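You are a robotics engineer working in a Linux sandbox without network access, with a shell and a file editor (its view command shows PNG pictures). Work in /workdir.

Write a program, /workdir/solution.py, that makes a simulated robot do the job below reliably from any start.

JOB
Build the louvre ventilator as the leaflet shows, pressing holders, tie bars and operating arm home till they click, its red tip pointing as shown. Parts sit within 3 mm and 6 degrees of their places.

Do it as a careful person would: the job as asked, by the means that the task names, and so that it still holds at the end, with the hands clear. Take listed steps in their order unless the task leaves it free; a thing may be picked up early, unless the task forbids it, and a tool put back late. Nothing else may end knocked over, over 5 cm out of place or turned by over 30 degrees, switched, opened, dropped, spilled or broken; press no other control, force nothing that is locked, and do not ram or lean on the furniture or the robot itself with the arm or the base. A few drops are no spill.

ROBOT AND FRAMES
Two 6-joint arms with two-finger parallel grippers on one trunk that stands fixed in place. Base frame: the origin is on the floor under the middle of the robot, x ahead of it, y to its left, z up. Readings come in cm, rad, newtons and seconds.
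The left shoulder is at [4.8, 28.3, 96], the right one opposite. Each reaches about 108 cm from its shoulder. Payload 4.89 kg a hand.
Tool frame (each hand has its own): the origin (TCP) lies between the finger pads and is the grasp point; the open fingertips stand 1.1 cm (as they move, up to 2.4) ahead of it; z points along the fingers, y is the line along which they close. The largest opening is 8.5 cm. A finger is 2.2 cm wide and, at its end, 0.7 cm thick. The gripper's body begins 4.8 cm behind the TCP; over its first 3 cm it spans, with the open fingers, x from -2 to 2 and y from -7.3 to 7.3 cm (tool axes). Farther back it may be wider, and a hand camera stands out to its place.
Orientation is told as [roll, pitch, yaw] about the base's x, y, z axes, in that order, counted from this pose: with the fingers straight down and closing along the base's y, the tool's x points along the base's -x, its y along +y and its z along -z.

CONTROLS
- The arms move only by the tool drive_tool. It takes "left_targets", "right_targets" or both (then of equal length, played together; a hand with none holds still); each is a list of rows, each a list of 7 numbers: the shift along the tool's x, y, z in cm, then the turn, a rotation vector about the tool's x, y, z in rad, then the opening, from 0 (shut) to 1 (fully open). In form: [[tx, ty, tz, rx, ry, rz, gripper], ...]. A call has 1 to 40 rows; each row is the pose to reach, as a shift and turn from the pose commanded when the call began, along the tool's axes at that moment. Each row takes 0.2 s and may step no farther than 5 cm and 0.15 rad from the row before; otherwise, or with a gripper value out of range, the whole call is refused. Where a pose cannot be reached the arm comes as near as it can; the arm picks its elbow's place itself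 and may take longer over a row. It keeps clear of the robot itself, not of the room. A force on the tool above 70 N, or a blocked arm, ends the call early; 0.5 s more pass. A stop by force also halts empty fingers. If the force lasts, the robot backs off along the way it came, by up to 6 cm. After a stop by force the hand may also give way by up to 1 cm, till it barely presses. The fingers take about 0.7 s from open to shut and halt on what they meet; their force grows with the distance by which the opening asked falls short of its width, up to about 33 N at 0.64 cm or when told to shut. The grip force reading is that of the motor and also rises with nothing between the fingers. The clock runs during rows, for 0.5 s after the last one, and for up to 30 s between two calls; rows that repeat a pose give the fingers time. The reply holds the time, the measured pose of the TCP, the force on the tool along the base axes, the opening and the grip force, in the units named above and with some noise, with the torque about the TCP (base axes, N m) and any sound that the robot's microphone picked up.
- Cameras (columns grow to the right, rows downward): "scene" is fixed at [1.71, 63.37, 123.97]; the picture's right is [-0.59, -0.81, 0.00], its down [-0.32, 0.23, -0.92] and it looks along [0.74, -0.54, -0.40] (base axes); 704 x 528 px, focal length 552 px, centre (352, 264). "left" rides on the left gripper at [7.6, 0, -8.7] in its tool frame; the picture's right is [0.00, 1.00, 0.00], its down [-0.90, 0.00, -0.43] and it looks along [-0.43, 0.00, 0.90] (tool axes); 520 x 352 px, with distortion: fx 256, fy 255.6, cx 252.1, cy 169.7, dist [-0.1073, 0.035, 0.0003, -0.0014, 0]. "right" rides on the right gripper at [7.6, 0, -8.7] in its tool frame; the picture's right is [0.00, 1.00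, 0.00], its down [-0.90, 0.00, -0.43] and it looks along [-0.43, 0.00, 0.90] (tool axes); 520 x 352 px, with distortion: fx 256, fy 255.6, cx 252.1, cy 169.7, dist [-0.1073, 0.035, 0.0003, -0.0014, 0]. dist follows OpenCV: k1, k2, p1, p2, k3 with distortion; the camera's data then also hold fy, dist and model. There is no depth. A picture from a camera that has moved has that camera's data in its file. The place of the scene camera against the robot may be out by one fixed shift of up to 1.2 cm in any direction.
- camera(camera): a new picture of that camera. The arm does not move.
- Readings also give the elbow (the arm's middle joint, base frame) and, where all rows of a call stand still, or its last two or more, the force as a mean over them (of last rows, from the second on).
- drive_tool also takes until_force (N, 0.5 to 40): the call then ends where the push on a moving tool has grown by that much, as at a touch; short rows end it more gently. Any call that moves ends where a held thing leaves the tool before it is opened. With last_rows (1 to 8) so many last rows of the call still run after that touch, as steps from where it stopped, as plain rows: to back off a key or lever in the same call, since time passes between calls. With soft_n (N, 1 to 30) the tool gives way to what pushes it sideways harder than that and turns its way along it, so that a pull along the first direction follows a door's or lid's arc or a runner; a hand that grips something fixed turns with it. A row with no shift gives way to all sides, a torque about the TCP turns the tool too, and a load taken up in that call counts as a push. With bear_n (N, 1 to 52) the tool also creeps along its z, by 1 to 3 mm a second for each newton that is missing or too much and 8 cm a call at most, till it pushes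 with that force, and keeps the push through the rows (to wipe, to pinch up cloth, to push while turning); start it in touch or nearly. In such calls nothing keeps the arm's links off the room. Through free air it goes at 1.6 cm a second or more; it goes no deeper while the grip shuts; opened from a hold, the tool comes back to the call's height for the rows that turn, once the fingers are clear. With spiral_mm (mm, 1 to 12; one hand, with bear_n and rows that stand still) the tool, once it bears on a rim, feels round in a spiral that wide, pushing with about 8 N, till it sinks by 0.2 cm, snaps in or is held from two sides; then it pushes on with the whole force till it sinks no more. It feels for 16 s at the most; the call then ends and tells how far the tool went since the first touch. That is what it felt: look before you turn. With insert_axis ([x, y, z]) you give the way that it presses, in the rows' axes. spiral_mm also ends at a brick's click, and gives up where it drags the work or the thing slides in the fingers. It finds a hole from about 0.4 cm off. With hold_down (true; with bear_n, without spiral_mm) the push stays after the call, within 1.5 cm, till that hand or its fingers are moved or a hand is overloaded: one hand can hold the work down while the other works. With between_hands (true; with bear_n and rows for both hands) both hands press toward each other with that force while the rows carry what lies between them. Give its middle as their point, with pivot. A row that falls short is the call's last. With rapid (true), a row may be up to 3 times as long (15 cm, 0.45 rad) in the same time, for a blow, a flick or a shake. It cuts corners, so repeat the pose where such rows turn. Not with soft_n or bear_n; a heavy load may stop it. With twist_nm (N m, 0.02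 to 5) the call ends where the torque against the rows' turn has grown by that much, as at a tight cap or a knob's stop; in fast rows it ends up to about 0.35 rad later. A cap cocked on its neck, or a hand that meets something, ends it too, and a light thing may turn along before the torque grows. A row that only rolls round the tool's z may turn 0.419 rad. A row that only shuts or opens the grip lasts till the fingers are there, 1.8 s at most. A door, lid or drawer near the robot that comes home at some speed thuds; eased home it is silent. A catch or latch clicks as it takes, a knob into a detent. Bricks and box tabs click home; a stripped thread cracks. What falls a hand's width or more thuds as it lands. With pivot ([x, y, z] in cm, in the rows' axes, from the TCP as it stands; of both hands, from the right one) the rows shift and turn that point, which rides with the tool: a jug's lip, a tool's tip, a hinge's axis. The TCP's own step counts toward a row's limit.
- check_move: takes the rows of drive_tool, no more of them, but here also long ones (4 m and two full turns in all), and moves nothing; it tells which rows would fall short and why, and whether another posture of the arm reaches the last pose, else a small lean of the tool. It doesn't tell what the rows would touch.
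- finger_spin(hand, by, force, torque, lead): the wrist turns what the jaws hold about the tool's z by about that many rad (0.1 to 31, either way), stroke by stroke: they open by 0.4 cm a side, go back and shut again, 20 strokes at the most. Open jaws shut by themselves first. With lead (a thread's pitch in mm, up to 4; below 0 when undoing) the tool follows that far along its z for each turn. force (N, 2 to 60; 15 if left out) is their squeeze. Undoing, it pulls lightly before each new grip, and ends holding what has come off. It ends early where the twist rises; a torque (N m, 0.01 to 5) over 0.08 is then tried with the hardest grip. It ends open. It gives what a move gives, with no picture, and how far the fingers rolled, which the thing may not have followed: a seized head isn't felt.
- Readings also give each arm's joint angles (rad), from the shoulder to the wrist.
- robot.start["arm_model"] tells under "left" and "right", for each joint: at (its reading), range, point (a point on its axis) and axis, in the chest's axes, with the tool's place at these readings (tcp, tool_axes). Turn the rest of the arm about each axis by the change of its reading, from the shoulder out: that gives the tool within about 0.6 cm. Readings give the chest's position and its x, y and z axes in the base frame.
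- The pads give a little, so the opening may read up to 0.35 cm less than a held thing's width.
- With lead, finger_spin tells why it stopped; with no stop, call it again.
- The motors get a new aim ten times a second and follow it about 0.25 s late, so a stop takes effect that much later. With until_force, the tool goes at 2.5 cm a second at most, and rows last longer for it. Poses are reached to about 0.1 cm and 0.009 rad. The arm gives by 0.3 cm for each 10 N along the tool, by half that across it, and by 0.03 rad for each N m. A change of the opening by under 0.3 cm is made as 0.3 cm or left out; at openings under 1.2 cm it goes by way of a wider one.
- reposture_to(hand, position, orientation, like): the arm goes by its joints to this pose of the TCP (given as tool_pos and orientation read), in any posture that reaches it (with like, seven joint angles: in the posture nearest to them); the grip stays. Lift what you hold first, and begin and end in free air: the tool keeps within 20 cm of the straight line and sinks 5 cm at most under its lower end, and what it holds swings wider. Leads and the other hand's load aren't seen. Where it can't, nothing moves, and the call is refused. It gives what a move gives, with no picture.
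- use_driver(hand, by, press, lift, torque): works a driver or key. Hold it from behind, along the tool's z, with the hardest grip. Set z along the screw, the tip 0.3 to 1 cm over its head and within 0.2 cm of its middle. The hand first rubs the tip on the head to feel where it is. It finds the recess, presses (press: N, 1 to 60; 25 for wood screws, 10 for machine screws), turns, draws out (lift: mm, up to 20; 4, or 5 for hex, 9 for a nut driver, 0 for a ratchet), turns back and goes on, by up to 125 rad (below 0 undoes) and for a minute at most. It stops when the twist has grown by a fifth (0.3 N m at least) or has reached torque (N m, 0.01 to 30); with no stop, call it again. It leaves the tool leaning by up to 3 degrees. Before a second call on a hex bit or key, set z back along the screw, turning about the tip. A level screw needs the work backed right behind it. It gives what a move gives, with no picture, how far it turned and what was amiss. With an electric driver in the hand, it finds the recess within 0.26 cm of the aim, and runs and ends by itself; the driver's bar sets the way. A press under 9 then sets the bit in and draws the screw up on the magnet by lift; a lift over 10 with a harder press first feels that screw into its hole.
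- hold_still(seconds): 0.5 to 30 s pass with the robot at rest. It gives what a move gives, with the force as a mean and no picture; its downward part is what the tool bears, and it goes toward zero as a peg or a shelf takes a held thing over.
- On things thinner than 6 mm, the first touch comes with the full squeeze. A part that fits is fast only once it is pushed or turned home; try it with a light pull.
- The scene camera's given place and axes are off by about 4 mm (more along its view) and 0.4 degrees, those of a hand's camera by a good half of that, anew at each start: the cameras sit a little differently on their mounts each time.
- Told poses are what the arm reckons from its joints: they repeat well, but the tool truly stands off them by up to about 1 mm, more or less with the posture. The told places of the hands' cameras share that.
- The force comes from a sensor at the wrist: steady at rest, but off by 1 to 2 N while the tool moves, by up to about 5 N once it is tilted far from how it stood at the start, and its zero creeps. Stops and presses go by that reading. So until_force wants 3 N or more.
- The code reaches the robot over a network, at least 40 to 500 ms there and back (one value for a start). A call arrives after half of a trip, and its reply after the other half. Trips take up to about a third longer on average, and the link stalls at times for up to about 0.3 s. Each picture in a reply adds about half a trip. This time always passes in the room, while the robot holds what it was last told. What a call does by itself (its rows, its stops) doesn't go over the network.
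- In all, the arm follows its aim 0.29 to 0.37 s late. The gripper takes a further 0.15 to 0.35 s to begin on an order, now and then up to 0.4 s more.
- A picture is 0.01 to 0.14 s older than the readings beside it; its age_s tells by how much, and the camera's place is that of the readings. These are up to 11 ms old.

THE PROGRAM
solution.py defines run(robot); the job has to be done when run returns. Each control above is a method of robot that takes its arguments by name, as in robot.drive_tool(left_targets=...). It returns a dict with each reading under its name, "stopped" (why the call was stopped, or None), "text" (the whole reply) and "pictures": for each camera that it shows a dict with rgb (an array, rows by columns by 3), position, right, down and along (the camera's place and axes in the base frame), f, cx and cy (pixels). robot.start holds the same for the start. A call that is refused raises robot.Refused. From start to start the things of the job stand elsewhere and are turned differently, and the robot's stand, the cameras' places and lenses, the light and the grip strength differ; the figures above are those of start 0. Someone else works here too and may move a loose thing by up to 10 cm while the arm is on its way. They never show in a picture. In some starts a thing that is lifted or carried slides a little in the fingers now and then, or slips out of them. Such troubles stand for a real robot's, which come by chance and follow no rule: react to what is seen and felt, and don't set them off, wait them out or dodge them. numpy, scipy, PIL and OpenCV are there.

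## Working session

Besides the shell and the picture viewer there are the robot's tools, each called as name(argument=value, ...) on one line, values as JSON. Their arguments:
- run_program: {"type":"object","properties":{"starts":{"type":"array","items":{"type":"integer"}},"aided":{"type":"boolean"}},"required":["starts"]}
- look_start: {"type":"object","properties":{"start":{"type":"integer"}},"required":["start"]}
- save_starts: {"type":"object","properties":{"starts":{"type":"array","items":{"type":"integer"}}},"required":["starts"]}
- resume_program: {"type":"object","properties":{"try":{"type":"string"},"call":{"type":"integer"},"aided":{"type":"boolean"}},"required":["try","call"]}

Start 0 reads:
t: 0.0
left_tool_pos: [55.07, 24.13, 103.03]
left_orientation: [-0.002, 0.0, 0.002]
left_force: [0.0, 0.0, 0.0]
left_moment: [0.0, 0.0, 0.0]
left_gripper_width: 8.52
left_finger_force: 0.1
left_joint angles: [0.089, 0.068, 0.0, 1.792, 1.861, 1.569, 0.091]
left_elbow: [8.81, 40.99, 138.4]
right_tool_pos: [54.02, -14.84, 107.11]
right_orientation: [0.0, 0.0, 0.0]
right_force: [0.0, 0.0, 0.0]
right_moment: [0.0, 0.0, 0.0]
right_gripper_width: 8.52
right_finger_force: 0.1
right_joint angles: [0.269, 0.117, 0.0, 1.632, 1.749, 1.571, 0.271]
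right_elbow: [10.59, -39.98, 138.19]
chest position: [0.01, 0.01, 96.0]
chest axes: [[1.0, -0.0002, 0.0], [0.0002, 1.0, 0.0], [0.0, 0.0, 1.0]]
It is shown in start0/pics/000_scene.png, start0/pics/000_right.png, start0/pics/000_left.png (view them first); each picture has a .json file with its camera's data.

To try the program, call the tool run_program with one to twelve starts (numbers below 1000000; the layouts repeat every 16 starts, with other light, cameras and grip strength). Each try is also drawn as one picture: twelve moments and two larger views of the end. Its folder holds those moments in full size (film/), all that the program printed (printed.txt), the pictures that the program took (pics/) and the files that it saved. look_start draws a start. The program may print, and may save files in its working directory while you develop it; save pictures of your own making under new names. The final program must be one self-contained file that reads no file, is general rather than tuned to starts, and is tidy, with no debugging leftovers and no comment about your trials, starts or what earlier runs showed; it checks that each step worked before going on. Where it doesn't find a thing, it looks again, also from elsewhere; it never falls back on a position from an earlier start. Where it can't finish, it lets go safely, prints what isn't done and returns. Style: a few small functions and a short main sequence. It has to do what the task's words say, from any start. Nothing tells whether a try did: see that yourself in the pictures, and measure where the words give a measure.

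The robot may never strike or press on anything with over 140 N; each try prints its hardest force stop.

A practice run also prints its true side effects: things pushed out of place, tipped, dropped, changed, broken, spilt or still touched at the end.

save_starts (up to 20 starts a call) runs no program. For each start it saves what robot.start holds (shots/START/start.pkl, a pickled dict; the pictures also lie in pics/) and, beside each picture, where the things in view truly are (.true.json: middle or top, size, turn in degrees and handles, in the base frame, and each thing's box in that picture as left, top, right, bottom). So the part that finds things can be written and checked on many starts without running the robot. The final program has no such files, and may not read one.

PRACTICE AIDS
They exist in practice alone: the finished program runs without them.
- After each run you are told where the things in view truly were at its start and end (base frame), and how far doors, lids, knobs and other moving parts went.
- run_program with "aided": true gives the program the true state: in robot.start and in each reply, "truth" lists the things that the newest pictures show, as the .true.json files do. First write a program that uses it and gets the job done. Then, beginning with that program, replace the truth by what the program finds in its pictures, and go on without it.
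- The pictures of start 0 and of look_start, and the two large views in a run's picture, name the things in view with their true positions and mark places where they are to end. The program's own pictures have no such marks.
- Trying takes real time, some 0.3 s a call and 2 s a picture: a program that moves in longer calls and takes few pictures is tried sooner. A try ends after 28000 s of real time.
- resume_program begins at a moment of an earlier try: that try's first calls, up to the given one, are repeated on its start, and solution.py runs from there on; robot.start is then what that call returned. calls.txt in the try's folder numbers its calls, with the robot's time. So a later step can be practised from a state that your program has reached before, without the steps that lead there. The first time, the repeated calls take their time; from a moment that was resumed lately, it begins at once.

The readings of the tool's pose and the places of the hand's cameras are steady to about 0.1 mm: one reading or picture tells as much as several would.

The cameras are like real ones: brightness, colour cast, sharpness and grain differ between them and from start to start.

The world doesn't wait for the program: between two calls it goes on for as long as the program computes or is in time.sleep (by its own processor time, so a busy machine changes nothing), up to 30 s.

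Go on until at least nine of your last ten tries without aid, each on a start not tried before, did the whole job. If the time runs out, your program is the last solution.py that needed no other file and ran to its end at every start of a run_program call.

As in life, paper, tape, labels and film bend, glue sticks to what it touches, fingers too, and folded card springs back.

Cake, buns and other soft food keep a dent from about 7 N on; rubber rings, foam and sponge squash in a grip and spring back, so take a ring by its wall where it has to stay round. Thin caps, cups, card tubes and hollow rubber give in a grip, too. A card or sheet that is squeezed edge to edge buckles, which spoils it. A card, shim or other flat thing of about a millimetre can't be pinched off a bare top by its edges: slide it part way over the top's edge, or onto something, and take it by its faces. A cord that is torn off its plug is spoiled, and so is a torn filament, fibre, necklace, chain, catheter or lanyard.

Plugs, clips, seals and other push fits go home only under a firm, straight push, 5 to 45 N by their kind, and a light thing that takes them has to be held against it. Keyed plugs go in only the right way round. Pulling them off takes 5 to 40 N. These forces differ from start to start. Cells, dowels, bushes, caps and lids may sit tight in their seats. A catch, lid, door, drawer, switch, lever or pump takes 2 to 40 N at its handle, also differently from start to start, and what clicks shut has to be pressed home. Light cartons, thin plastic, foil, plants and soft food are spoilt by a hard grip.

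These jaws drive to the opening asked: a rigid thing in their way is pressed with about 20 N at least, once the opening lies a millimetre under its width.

```bash
cd /workdir; ls -laR . | head -50; cat start0/pics/*.json; nproc; free -g; python3 -c "import cv2, scipy, numpy, sys; print(cv2.__version__, scipy.__version__, numpy.__version__, sys.version)"
```

```text
.:
total 16
drwxr-xr-x  4 agent agent 4096 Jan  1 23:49 .
drwxr-xr-x 22 root  root  4096 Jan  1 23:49 ..
drwxr-xr-x  2 agent agent 4096 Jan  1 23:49 pics
drwxr-xr-x  3 agent agent 4096 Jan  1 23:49 start0

./pics:
total 8
drwxr-xr-x 2 agent agent 4096 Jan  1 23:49 .
drwxr-xr-x 4 agent agent 4096 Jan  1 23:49 ..

./start0:
total 12
drwxr-xr-x 3 agent agent 4096 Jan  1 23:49 .
drwxr-xr-x 4 agent agent 4096 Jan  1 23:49 ..
drwxr-xr-x 2 agent agent 4096 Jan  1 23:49 pics

./start0/pics:
total 1052
drwxr-xr-x 2 agent agent   4096 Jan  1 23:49 .
drwxr-xr-x 3 agent agent   4096 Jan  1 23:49 ..
-rw-r--r-- 1 agent agent    273 Jan  1  1970 000_left.json
-rw-r--r-- 1 agent agent 266824 Jan  1  1970 000_left.png
-rw-r--r-- 1 agent agent    273 Jan  1  1970 000_right.json
-rw-r--r-- 1 agent agent 255615 Jan  1  1970 000_right.png
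-rw-r--r-- 1 agent agent    196 Jan  1  1970 000_scene.json
-rw-r--r-- 1 agent agent 525206 Jan  1  1970 000_scene.png
{"position": [47.58, 24.15, 111.72], "right": [-0.0014, 1.0, -0.0023], "down": [0.9025, 0.0022, 0.4307], "along": [0.4307, -0.0014, -0.9025], "f": 256.0, "cx": 252.1, "cy": 169.7, "fy": 255.6, "dist": [-0.1073, 0.035, 0.0003, -0.0014, 0], "model": "radial", "age_s": 0.029}{"position": [46.48, -14.85, 115.73], "right": [0.0003, 1.0, -0.0006], "down": [0.9022, 0.0001, 0.4313], "along": [0.4313, -0.0007, -0.9022], "f": 256.0, "cx": 252.1, "cy": 169.7, "fy": 255.6, "dist": [-0.1073, 0.035, 0.0003, -0.0014, 0], "model": "radial", "age_s": 0.028}{"position": [1.71, 63.37, 123.97], "right": [-0.5867, -0.8098, 0.0], "down": [-0.3234, 0.2343, -0.9168], "along": [0.7424, -0.5379, -0.3993], "f": 551.5, "cx": 352.0, "cy": 264.0, "age_s": 0.052}2
               total        used        free      shared  buff/cache   available
Mem:               3           0           3           0           0           3
Swap:              0           0           0
4.12.0 1.16.1 2.3.5 3.13.15 (main, Aug  5 2026, 12:25:43) [GCC 15.3.0]
```

View /workdir/start0/pics/000_scene.png

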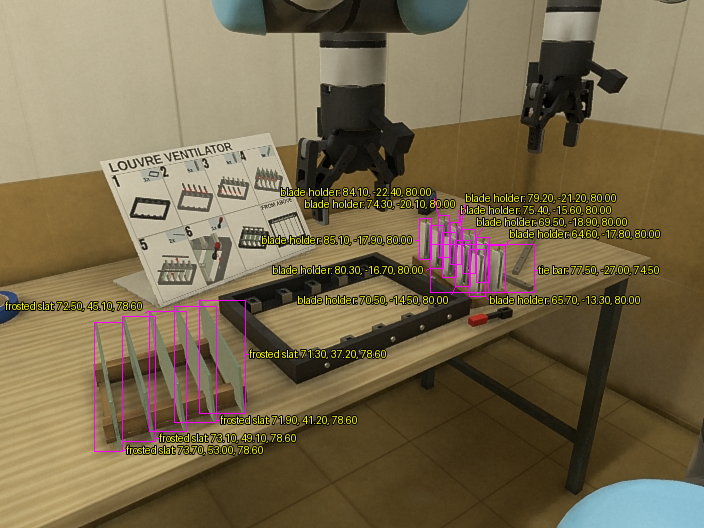

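View /workdir/start0/pics/000_right.png

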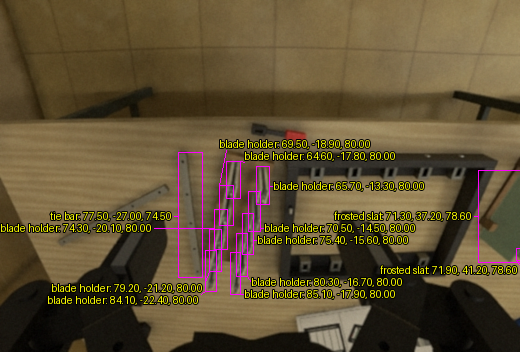

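View /workdir/start0/pics/000_left.png

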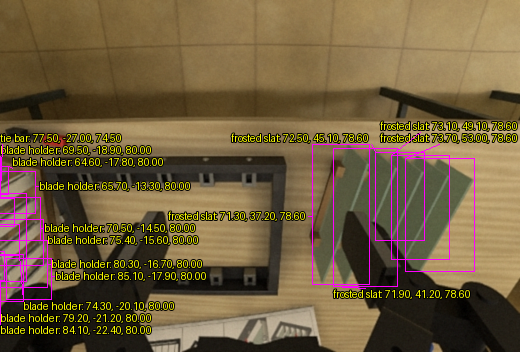

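save_starts(starts=[0,1,2,3,4,5,6,7,8,9,10,11,12,13,14,15])

```text
shots/0: start.pkl, pics/000_scene.true.json, pics/000_right.true.json, pics/000_left.true.json
shots/1: start.pkl, pics/000_scene.true.json, pics/000_right.true.json, pics/000_left.true.json
shots/2: start.pkl, pics/000_scene.true.json, pics/000_right.true.json, pics/000_left.true.json
shots/3: start.pkl, pics/000_scene.true.json, pics/000_right.true.json, pics/000_left.true.json
shots/4: start.pkl, pics/000_scene.true.json, pics/000_right.true.json, pics/000_left.true.json
shots/5: start.pkl, pics/000_scene.true.json, pics/000_right.true.json, pics/000_left.true.json
shots/6: start.pkl, pics/000_scene.true.json, pics/000_right.true.json, pics/000_left.true.json
shots/7: start.pkl, pics/000_scene.true.json, pics/000_right.true.json, pics/000_left.true.json
shots/8: start.pkl, pics/000_scene.true.json, pics/000_right.true.json, pics/000_left.true.json
shots/9: start.pkl, pics/000_scene.true.json, pics/000_right.true.json, pics/000_left.true.json
shots/10: start.pkl, pics/000_scene.true.json, pics/000_right.true.json, pics/000_left.true.json
shots/11: start.pkl, pics/000_scene.true.json, pics/000_right.true.json, pics/000_left.true.json
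shots/12: start.pkl, pics/000_scene.true.json, pics/000_right.true.json, pics/000_left.true.json
shots/13: start.pkl, pics/000_scene.true.json, pics/000_right.true.json, pics/000_left.true.json
shots/14: start.pkl, pics/000_scene.true.json, pics/000_right.true.json, pics/000_left.true.json
shots/15: start.pkl, pics/000_scene.true.json, pics/000_right.true.json, pics/000_left.true.json
```

```bash
cd /workdir; ls -R shots/0; for c in scene right left; do echo $c; cat shots/0/pics/000_$c.true.json; echo; done; python3 -c "
import pickle
d=pickle.load(open('shots/0/start.pkl','rb'))
for k,v in d.items():
    if k=='pictures':
        for c,p in v.items():
            print(c,{a:(b if a!='rgb' else b.shape) for a,b in p.items()})
    else: print(k,':',v)
"
```

```text
shots/0:
pics
start.pkl

shots/0/pics:
000_left.json
000_left.png
000_left.true.json
000_right.json
000_right.png
000_right.true.json
000_scene.json
000_scene.png
000_scene.true.json
scene
{"time_s": 0.0, "things": [{"name": "frosted slat", "centre": [73.7, 53.0, 78.6], "size": [0.4, 22.0, 7.6], "yaw": -98.0, "tilt": 0, "foot_top_z": [74.8, 82.4], "box": [94, 322, 122, 451]}, {"name": "frosted slat", "centre": [73.1, 49.1, 78.6], "size": [0.4, 22.0, 7.6], "yaw": -98.0, "tilt": 0, "foot_top_z": [74.8, 82.4], "box": [122, 316, 155, 441]}, {"name": "frosted slat", "centre": [72.5, 45.1, 78.6], "size": [0.4, 22.0, 7.6], "yaw": -98.0, "tilt": 0, "foot_top_z": [74.8, 82.4], "box": [149, 311, 186, 431]}, {"name": "frosted slat", "centre": [71.9, 41.2, 78.6], "size": [0.4, 22.0, 7.6], "yaw": -98.0, "tilt": 0, "foot_top_z": [74.8, 82.4], "box": [174, 306, 216, 422]}, {"name": "frosted slat", "centre": [71.3, 37.2, 78.6], "size": [0.4, 22.0, 7.6], "yaw": -98.0, "tilt": 0, "foot_top_z": [74.8, 82.4], "box": [199, 300, 245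, 413]}, {"name": "blade holder", "centre": [65.7, -13.3, 80.0], "size": [1.4, 2.2, 11.0], "yaw": -103.0, "tilt": 0, "foot_top_z": [74.5, 85.5], "box": [469, 249, 485, 296]}, {"name": "blade holder", "centre": [64.6, -17.8, 80.0], "size": [1.4, 2.2, 11.0], "yaw": -103.0, "tilt": 0, "foot_top_z": [74.5, 85.5], "box": [488, 245, 505, 292]}, {"name": "blade holder", "centre": [70.5, -14.5, 80.0], "size": [1.4, 2.2, 11.0], "yaw": -103.0, "tilt": 0, "foot_top_z": [74.5, 85.5], "box": [455, 240, 470, 286]}, {"name": "blade holder", "centre": [69.5, -18.9, 80.0], "size": [1.4, 2.2, 11.0], "yaw": -103.0, "tilt": 0, "foot_top_z": [74.5, 85.5], "box": [476, 237, 489, 282]}, {"name": "blade holder", "centre": [75.4, -15.6, 80.0], "size": [1.4, 2.2, 11.0], "yaw": -103.0, "tilt": 0, "foot_top_z": [74.5, 85.5], "box": [442, 232, 456, 277]}, {"name": "blade holder", "centre": [74.3, -20.1, 80.0], "size": [1.4, 2.2, 11.0], "yaw": -103.0, "tilt": 0, "foot_top_z": [74.5, 85.5], "box": [462, 229, 475, 273]}, {"name": "blade holder", "centre": [80.3, -16.7, 80.0], "size": [1.4, 2.2, 11.0], "yaw": -103.0, "tilt": 0, "foot_top_z": [74.5, 85.5], "box": [430, 225, 443, 268]}, {"name": "blade holder", "centre": [79.2, -21.2, 80.0], "size": [1.4, 2.2, 11.0], "yaw": -103.0, "tilt": 0, "foot_top_z": [74.5, 85.5], "box": [450, 222, 461, 264]}, {"name": "blade holder", "centre": [85.1, -17.9, 80.0], "size": [1.4, 2.2, 11.0], "yaw": -103.0, "tilt": 0, "foot_top_z": [74.5, 85.5], "box": [419, 218, 431, 259]}, {"name": "blade holder", "centre": [84.1, -22.4, 80.0], "size": [1.4, 2.2, 11.0], "yaw": -103.0, "tilt": 0, "foot_top_z": [74.5, 85.5], "box": [438, 215, 449, 257]}, {"name": "tie bar", "centre": [77.5, -27.0, 74.5], "size": [30.0, 1.4, 1.0], "yaw": 0.0, "tilt": 0, "foot_top_z": [74.0, 75.0], "box":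 [430, 244, 534, 292]}]}
right
{"time_s": 0.0, "things": [{"name": "frosted slat", "centre": [73.7, 53.0, 78.6], "size": [0.4, 22.0, 7.6], "yaw": -98.0, "tilt": 0, "foot_top_z": [74.8, 82.4]}, {"name": "frosted slat", "centre": [73.1, 49.1, 78.6], "size": [0.4, 22.0, 7.6], "yaw": -98.0, "tilt": 0, "foot_top_z": [74.8, 82.4]}, {"name": "frosted slat", "centre": [72.5, 45.1, 78.6], "size": [0.4, 22.0, 7.6], "yaw": -98.0, "tilt": 0, "foot_top_z": [74.8, 82.4]}, {"name": "frosted slat", "centre": [71.9, 41.2, 78.6], "size": [0.4, 22.0, 7.6], "yaw": -98.0, "tilt": 0, "foot_top_z": [74.8, 82.4], "box": [516, 248, 523, 260]}, {"name": "frosted slat", "centre": [71.3, 37.2, 78.6], "size": [0.4, 22.0, 7.6], "yaw": -98.0, "tilt": 0, "foot_top_z": [74.8, 82.4], "box": [478, 170, 523, 262]}, {"name": "blade holder", "centre": [65.7, -13.3, 80.0], "size": [1.4, 2.2, 11.0], "yaw": -103.0, "tilt": 0, "foot_top_z": [74.5, 85.5], "box": [256, 166, 269, 204]}, {"name": "blade holder", "centre": [64.6, -17.8, 80.0], "size": [1.4, 2.2, 11.0], "yaw": -103.0, "tilt": 0, "foot_top_z": [74.5, 85.5], "box": [226, 161, 240, 198]}, {"name": "blade holder", "centre": [70.5, -14.5, 80.0], "size": [1.4, 2.2, 11.0], "yaw": -103.0, "tilt": 0, "foot_top_z": [74.5, 85.5], "box": [248, 191, 260, 231]}, {"name": "blade holder", "centre": [69.5, -18.9, 80.0], "size": [1.4, 2.2, 11.0], "yaw": -103.0, "tilt": 0, "foot_top_z": [74.5, 85.5], "box": [219, 185, 233, 225]}, {"name": "blade holder", "centre": [75.4, -15.6, 80.0], "size": [1.4, 2.2, 11.0], "yaw": -103.0, "tilt": 0, "foot_top_z": [74.5, 85.5], "box": [242, 213, 253, 254]}, {"name": "blade holder", "centre": [74.3, -20.1, 80.0], "size": [1.4, 2.2, 11.0], "yaw": -103.0, "tilt": 0, "foot_top_z": [74.5, 85.5], "box": [214, 209, 227, 249]}, {"name": "blade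 holder", "centre": [80.3, -16.7, 80.0], "size": [1.4, 2.2, 11.0], "yaw": -103.0, "tilt": 0, "foot_top_z": [74.5, 85.5], "box": [236, 233, 247, 276]}, {"name": "blade holder", "centre": [79.2, -21.2, 80.0], "size": [1.4, 2.2, 11.0], "yaw": -103.0, "tilt": 0, "foot_top_z": [74.5, 85.5], "box": [209, 229, 221, 271]}, {"name": "blade holder", "centre": [85.1, -17.9, 80.0], "size": [1.4, 2.2, 11.0], "yaw": -103.0, "tilt": 0, "foot_top_z": [74.5, 85.5], "box": [230, 252, 240, 294]}, {"name": "blade holder", "centre": [84.1, -22.4, 80.0], "size": [1.4, 2.2, 11.0], "yaw": -103.0, "tilt": 0, "foot_top_z": [74.5, 85.5], "box": [205, 250, 216, 291]}, {"name": "tie bar", "centre": [77.5, -27.0, 74.5], "size": [30.0, 1.4, 1.0], "yaw": 0.0, "tilt": 0, "foot_top_z": [74.0, 75.0], "box": [178, 152, 202, 277]}]}
left
{"time_s": 0.0, "things": [{"name": "frosted slat", "centre": [73.7, 53.0, 78.6], "size": [0.4, 22.0, 7.6], "yaw": -98.0, "tilt": 0, "foot_top_z": [74.8, 82.4], "box": [405, 158, 474, 271]}, {"name": "frosted slat", "centre": [73.1, 49.1, 78.6], "size": [0.4, 22.0, 7.6], "yaw": -98.0, "tilt": 0, "foot_top_z": [74.8, 82.4], "box": [391, 155, 449, 259]}, {"name": "frosted slat", "centre": [72.5, 45.1, 78.6], "size": [0.4, 22.0, 7.6], "yaw": -98.0, "tilt": 0, "foot_top_z": [74.8, 82.4], "box": [375, 152, 424, 240]}, {"name": "frosted slat", "centre": [71.9, 41.2, 78.6], "size": [0.4, 22.0, 7.6], "yaw": -98.0, "tilt": 0, "foot_top_z": [74.8, 82.4], "box": [333, 148, 397, 286]}, {"name": "frosted slat", "centre": [71.3, 37.2, 78.6], "size": [0.4, 22.0, 7.6], "yaw": -98.0, "tilt": 0, "foot_top_z": [74.8, 82.4], "box": [312, 144, 369, 284]}, {"name": "blade holder", "centre": [65.7, -13.3, 80.0], "size": [1.4, 2.2, 11.0], "yaw": -103.0, "tilt": 0, "foot_top_z": [74.5, 85.5], "box":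 [-22, 171, 35, 213]}, {"name": "blade holder", "centre": [64.6, -17.8, 80.0], "size": [1.4, 2.2, 11.0], "yaw": -103.0, "tilt": 0, "foot_top_z": [74.5, 85.5], "box": [-22, 166, 8, 194]}, {"name": "blade holder", "centre": [70.5, -14.5, 80.0], "size": [1.4, 2.2, 11.0], "yaw": -103.0, "tilt": 0, "foot_top_z": [74.5, 85.5], "box": [-18, 197, 40, 240]}, {"name": "blade holder", "centre": [69.5, -18.9, 80.0], "size": [1.4, 2.2, 11.0], "yaw": -103.0, "tilt": 0, "foot_top_z": [74.5, 85.5], "box": [-22, 198, 14, 226]}, {"name": "blade holder", "centre": [75.4, -15.6, 80.0], "size": [1.4, 2.2, 11.0], "yaw": -103.0, "tilt": 0, "foot_top_z": [74.5, 85.5], "box": [-9, 219, 43, 265]}, {"name": "blade holder", "centre": [74.3, -20.1, 80.0], "size": [1.4, 2.2, 11.0], "yaw": -103.0, "tilt": 0, "foot_top_z": [74.5, 85.5], "box": [-22, 224, 19, 255]}, {"name": "blade holder", "centre": [80.3, -16.7, 80.0], "size": [1.4, 2.2, 11.0], "yaw": -103.0, "tilt": 0, "foot_top_z": [74.5, 85.5], "box": [-3, 240, 47, 287]}, {"name": "blade holder", "centre": [79.2, -21.2, 80.0], "size": [1.4, 2.2, 11.0], "yaw": -103.0, "tilt": 0, "foot_top_z": [74.5, 85.5], "box": [-21, 251, 4, 280]}, {"name": "blade holder", "centre": [85.1, -17.9, 80.0], "size": [1.4, 2.2, 11.0], "yaw": -103.0, "tilt": 0, "foot_top_z": [74.5, 85.5], "box": [6, 258, 51, 299]}, {"name": "blade holder", "centre": [84.1, -22.4, 80.0], "size": [1.4, 2.2, 11.0], "yaw": -103.0, "tilt": 0, "foot_top_z": [74.5, 85.5], "box": [-22, 254, 23, 301]}, {"name": "tie bar", "centre": [77.5, -27.0, 74.5], "size": [30.0, 1.4, 1.0], "yaw": 0.0, "tilt": 0, "foot_top_z": [74.0, 75.0], "box": [-22, 193, 26, 281]}]}
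stopped : None
text : t: 0.0
left_tool_pos: [55.07, 24.13, 103.03]
left_orientation: [-0.002, 0.0, 0.002]
left_force: [0.0, 0.0, 0.0]
left_moment: [0.0, 0.0, 0.0]
left_gripper_width: 8.52
left_finger_force: 0.1
left_joint angles: [0.089, 0.068, 0.0, 1.792, 1.861, 1.569, 0.091]
left_elbow: [8.81, 40.99, 138.4]
right_tool_pos: [54.02, -14.84, 107.11]
right_orientation: [0.0, 0.0, 0.0]
right_force: [0.0, 0.0, 0.0]
right_moment: [0.0, 0.0, 0.0]
right_gripper_width: 8.52
right_finger_force: 0.1
right_joint angles: [0.269, 0.117, 0.0, 1.632, 1.749, 1.571, 0.271]
right_elbow: [10.59, -39.98, 138.19]
chest position: [0.01, 0.01, 96.0]
chest axes: [[1.0, -0.0002, 0.0], [0.0002, 1.0, 0.0], [0.0, 0.0, 1.0]]
t : 0.0
left_tool_pos : [55.07, 24.13, 103.03]
left_orientation : [-0.002, 0.0, 0.002]
left_force : [0.0, 0.0, 0.0]
left_moment : [0.0, 0.0, 0.0]
left_gripper_width : 8.52
left_finger_force : 0.1
left_joint angles : [0.089, 0.068, 0.0, 1.792, 1.861, 1.569, 0.091]
left_elbow : [8.81, 40.99, 138.4]
right_tool_pos : [54.02, -14.84, 107.11]
right_orientation : [0.0, 0.0, 0.0]
right_force : [0.0, 0.0, 0.0]
right_moment : [0.0, 0.0, 0.0]
right_gripper_width : 8.52
right_finger_force : 0.1
right_joint angles : [0.269, 0.117, 0.0, 1.632, 1.749, 1.571, 0.271]
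right_elbow : [10.59, -39.98, 138.19]
chest position : [0.01, 0.01, 96.0]
chest axes : [[1.0, -0.0002, 0.0], [0.0002, 1.0, 0.0], [0.0, 0.0, 1.0]]
scene {'position': array([  1.71,  63.37, 123.97]), 'right': array([-0.5867, -0.8098,  0.    ]), 'down': array([-0.3234,  0.2343, -0.9168]), 'along': array([ 0.7424, -0.5379, -0.3993]), 'f': 551.5, 'cx': 352.0, 'cy': 264.0, 'age_s': 0.052, 'rgb': (528, 704, 3)}
right {'position': array([ 46.48, -14.85, 115.73]), 'right': array([ 3.e-04,  1.e+00, -6.e-04]), 'down': array([9.022e-01, 1.000e-04, 4.313e-01]), 'along': array([ 4.313e-01, -7.000e-04, -9.022e-01]), 'f': 256.0, 'cx': 252.1, 'cy': 169.7, 'fy': 255.6, 'dist': array([-0.1073,  0.035 ,  0.0003, -0.0014,  0.    ]), 'model': 'radial', 'age_s': 0.028, 'rgb': (352, 520, 3)}
left {'position': array([ 47.58,  24.15, 111.72]), 'right': array([-0.0014,  1.    , -0.0023]), 'down': array([0.9025, 0.0022, 0.4307]), 'along': array([ 0.4307, -0.0014, -0.9025]), 'f': 256.0, 'cx': 252.1, 'cy': 169.7, 'fy': 255.6, 'dist': array([-0.1073,  0.035 ,  0.0003, -0.0014,  0.    ]), 'model': 'radial', 'age_s': 0.029, 'rgb': (352, 520, 3)}
arm_model : {'left': {'at': [0.08919, 0.06772, 0.0, 1.79176, 1.85965, 1.56975, 0.09058], 'range': [[-2.96706, 2.96706], [-1.65806, 1.95477], [0.0, 0.0], [0.03491, 2.86234], [-1.15192, 4.76475], [-2.96706, 2.96706], [-3.05433, 3.05433]], 'point': [[6.0, 42.0, 0.0], [4.77, 28.25, 0.0], [4.77, 28.25, 0.0], [8.81, 41.05, 42.4], [46.23, 37.7, 31.24], [45.1, 25.05, 31.24], [55.06, 24.15, 21.24]], 'axis': [[0.0, 0.0, -1.0], [0.089, 0.996, 0.0], [0.0, 0.0, 0.0], [0.089, 0.996, 0.0], [-0.089, -0.996, 0.0], [0.996, -0.089, 0.0001], [0.0, 0.0011, 1.0]], 'slides': [False, False, False, False, False, False, False], 'tcp': [55.06, 24.14, 7.03], 'tool_axes': [[-1.0, -0.0014, 0.0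], [-0.0014, 1.0, -0.0011], [0.0, -0.0011, -1.0]]}, 'right': {'at': [0.2693, 0.11641, 0.0, 1.63153, 1.74865, 1.57045, 0.26965], 'range': [[-2.96706, 2.96706], [-1.65806, 1.95477], [0.0, 0.0], [0.03491, 2.86234], [-1.15192, 4.76475], [-2.96706, 2.96706], [-3.05433, 3.05433]], 'point': [[6.0, -42.0, 0.0], [2.33, -28.7, 0.0], [2.33, -28.7, 0.0], [10.57, -40.01, 42.21], [47.77, -29.75, 35.31], [44.39, -17.5, 35.31], [54.03, -14.84, 25.32]], 'axis': [[0.0, 0.0, 1.0], [-0.2661, 0.964, 0.0], [0.0, 0.0, 0.0], [-0.2661, 0.964, 0.0], [0.2661, -0.964, 0.0], [-0.964, -0.2661, -0.0008], [0.0006, 0.0005, -1.0]], 'slides': [False, False, False, False, False, False, False], 'tcp': [54.04, -14.83, 11.11], 'tool_axes': [[-1.0, 0.0004, -0.0006], [0.0004, 1.0, 0.0005], [0.0006, 0.0005, -1.0]]}}
```

View /workdir/shots/0/pics/000_scene.png

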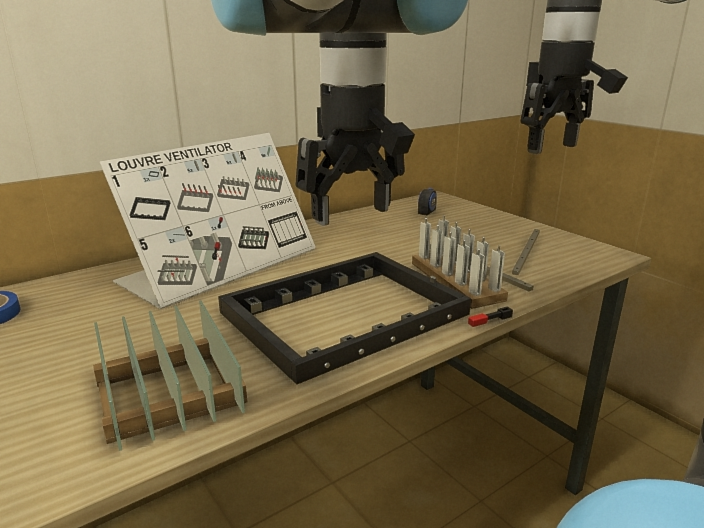

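```bash
cd /workdir; mkdir -p view; python3 -c "
import cv2, numpy as np
for g in range(4):
    ims=[cv2.imread(f'shots/{s}/pics/000_scene.png') for s in range(g*4,g*4+4)]
    for s,im in zip(range(g*4,g*4+4),ims): cv2.putText(im,str(s),(10,30),0,1,(0,0,255),2)
    cv2.imwrite(f'view/scene_{g}.png',np.vstack([np.hstack(ims[:2]),np.hstack(ims[2:])]))
im=cv2.imread('shots/0/pics/000_scene.png')[120:320,90:330]
cv2.imwrite('view/leaf0.png',cv2.resize(im,None,fx=5,fy=5,interpolation=cv2.INTER_CUBIC))
"
```

```text
(no output)
```

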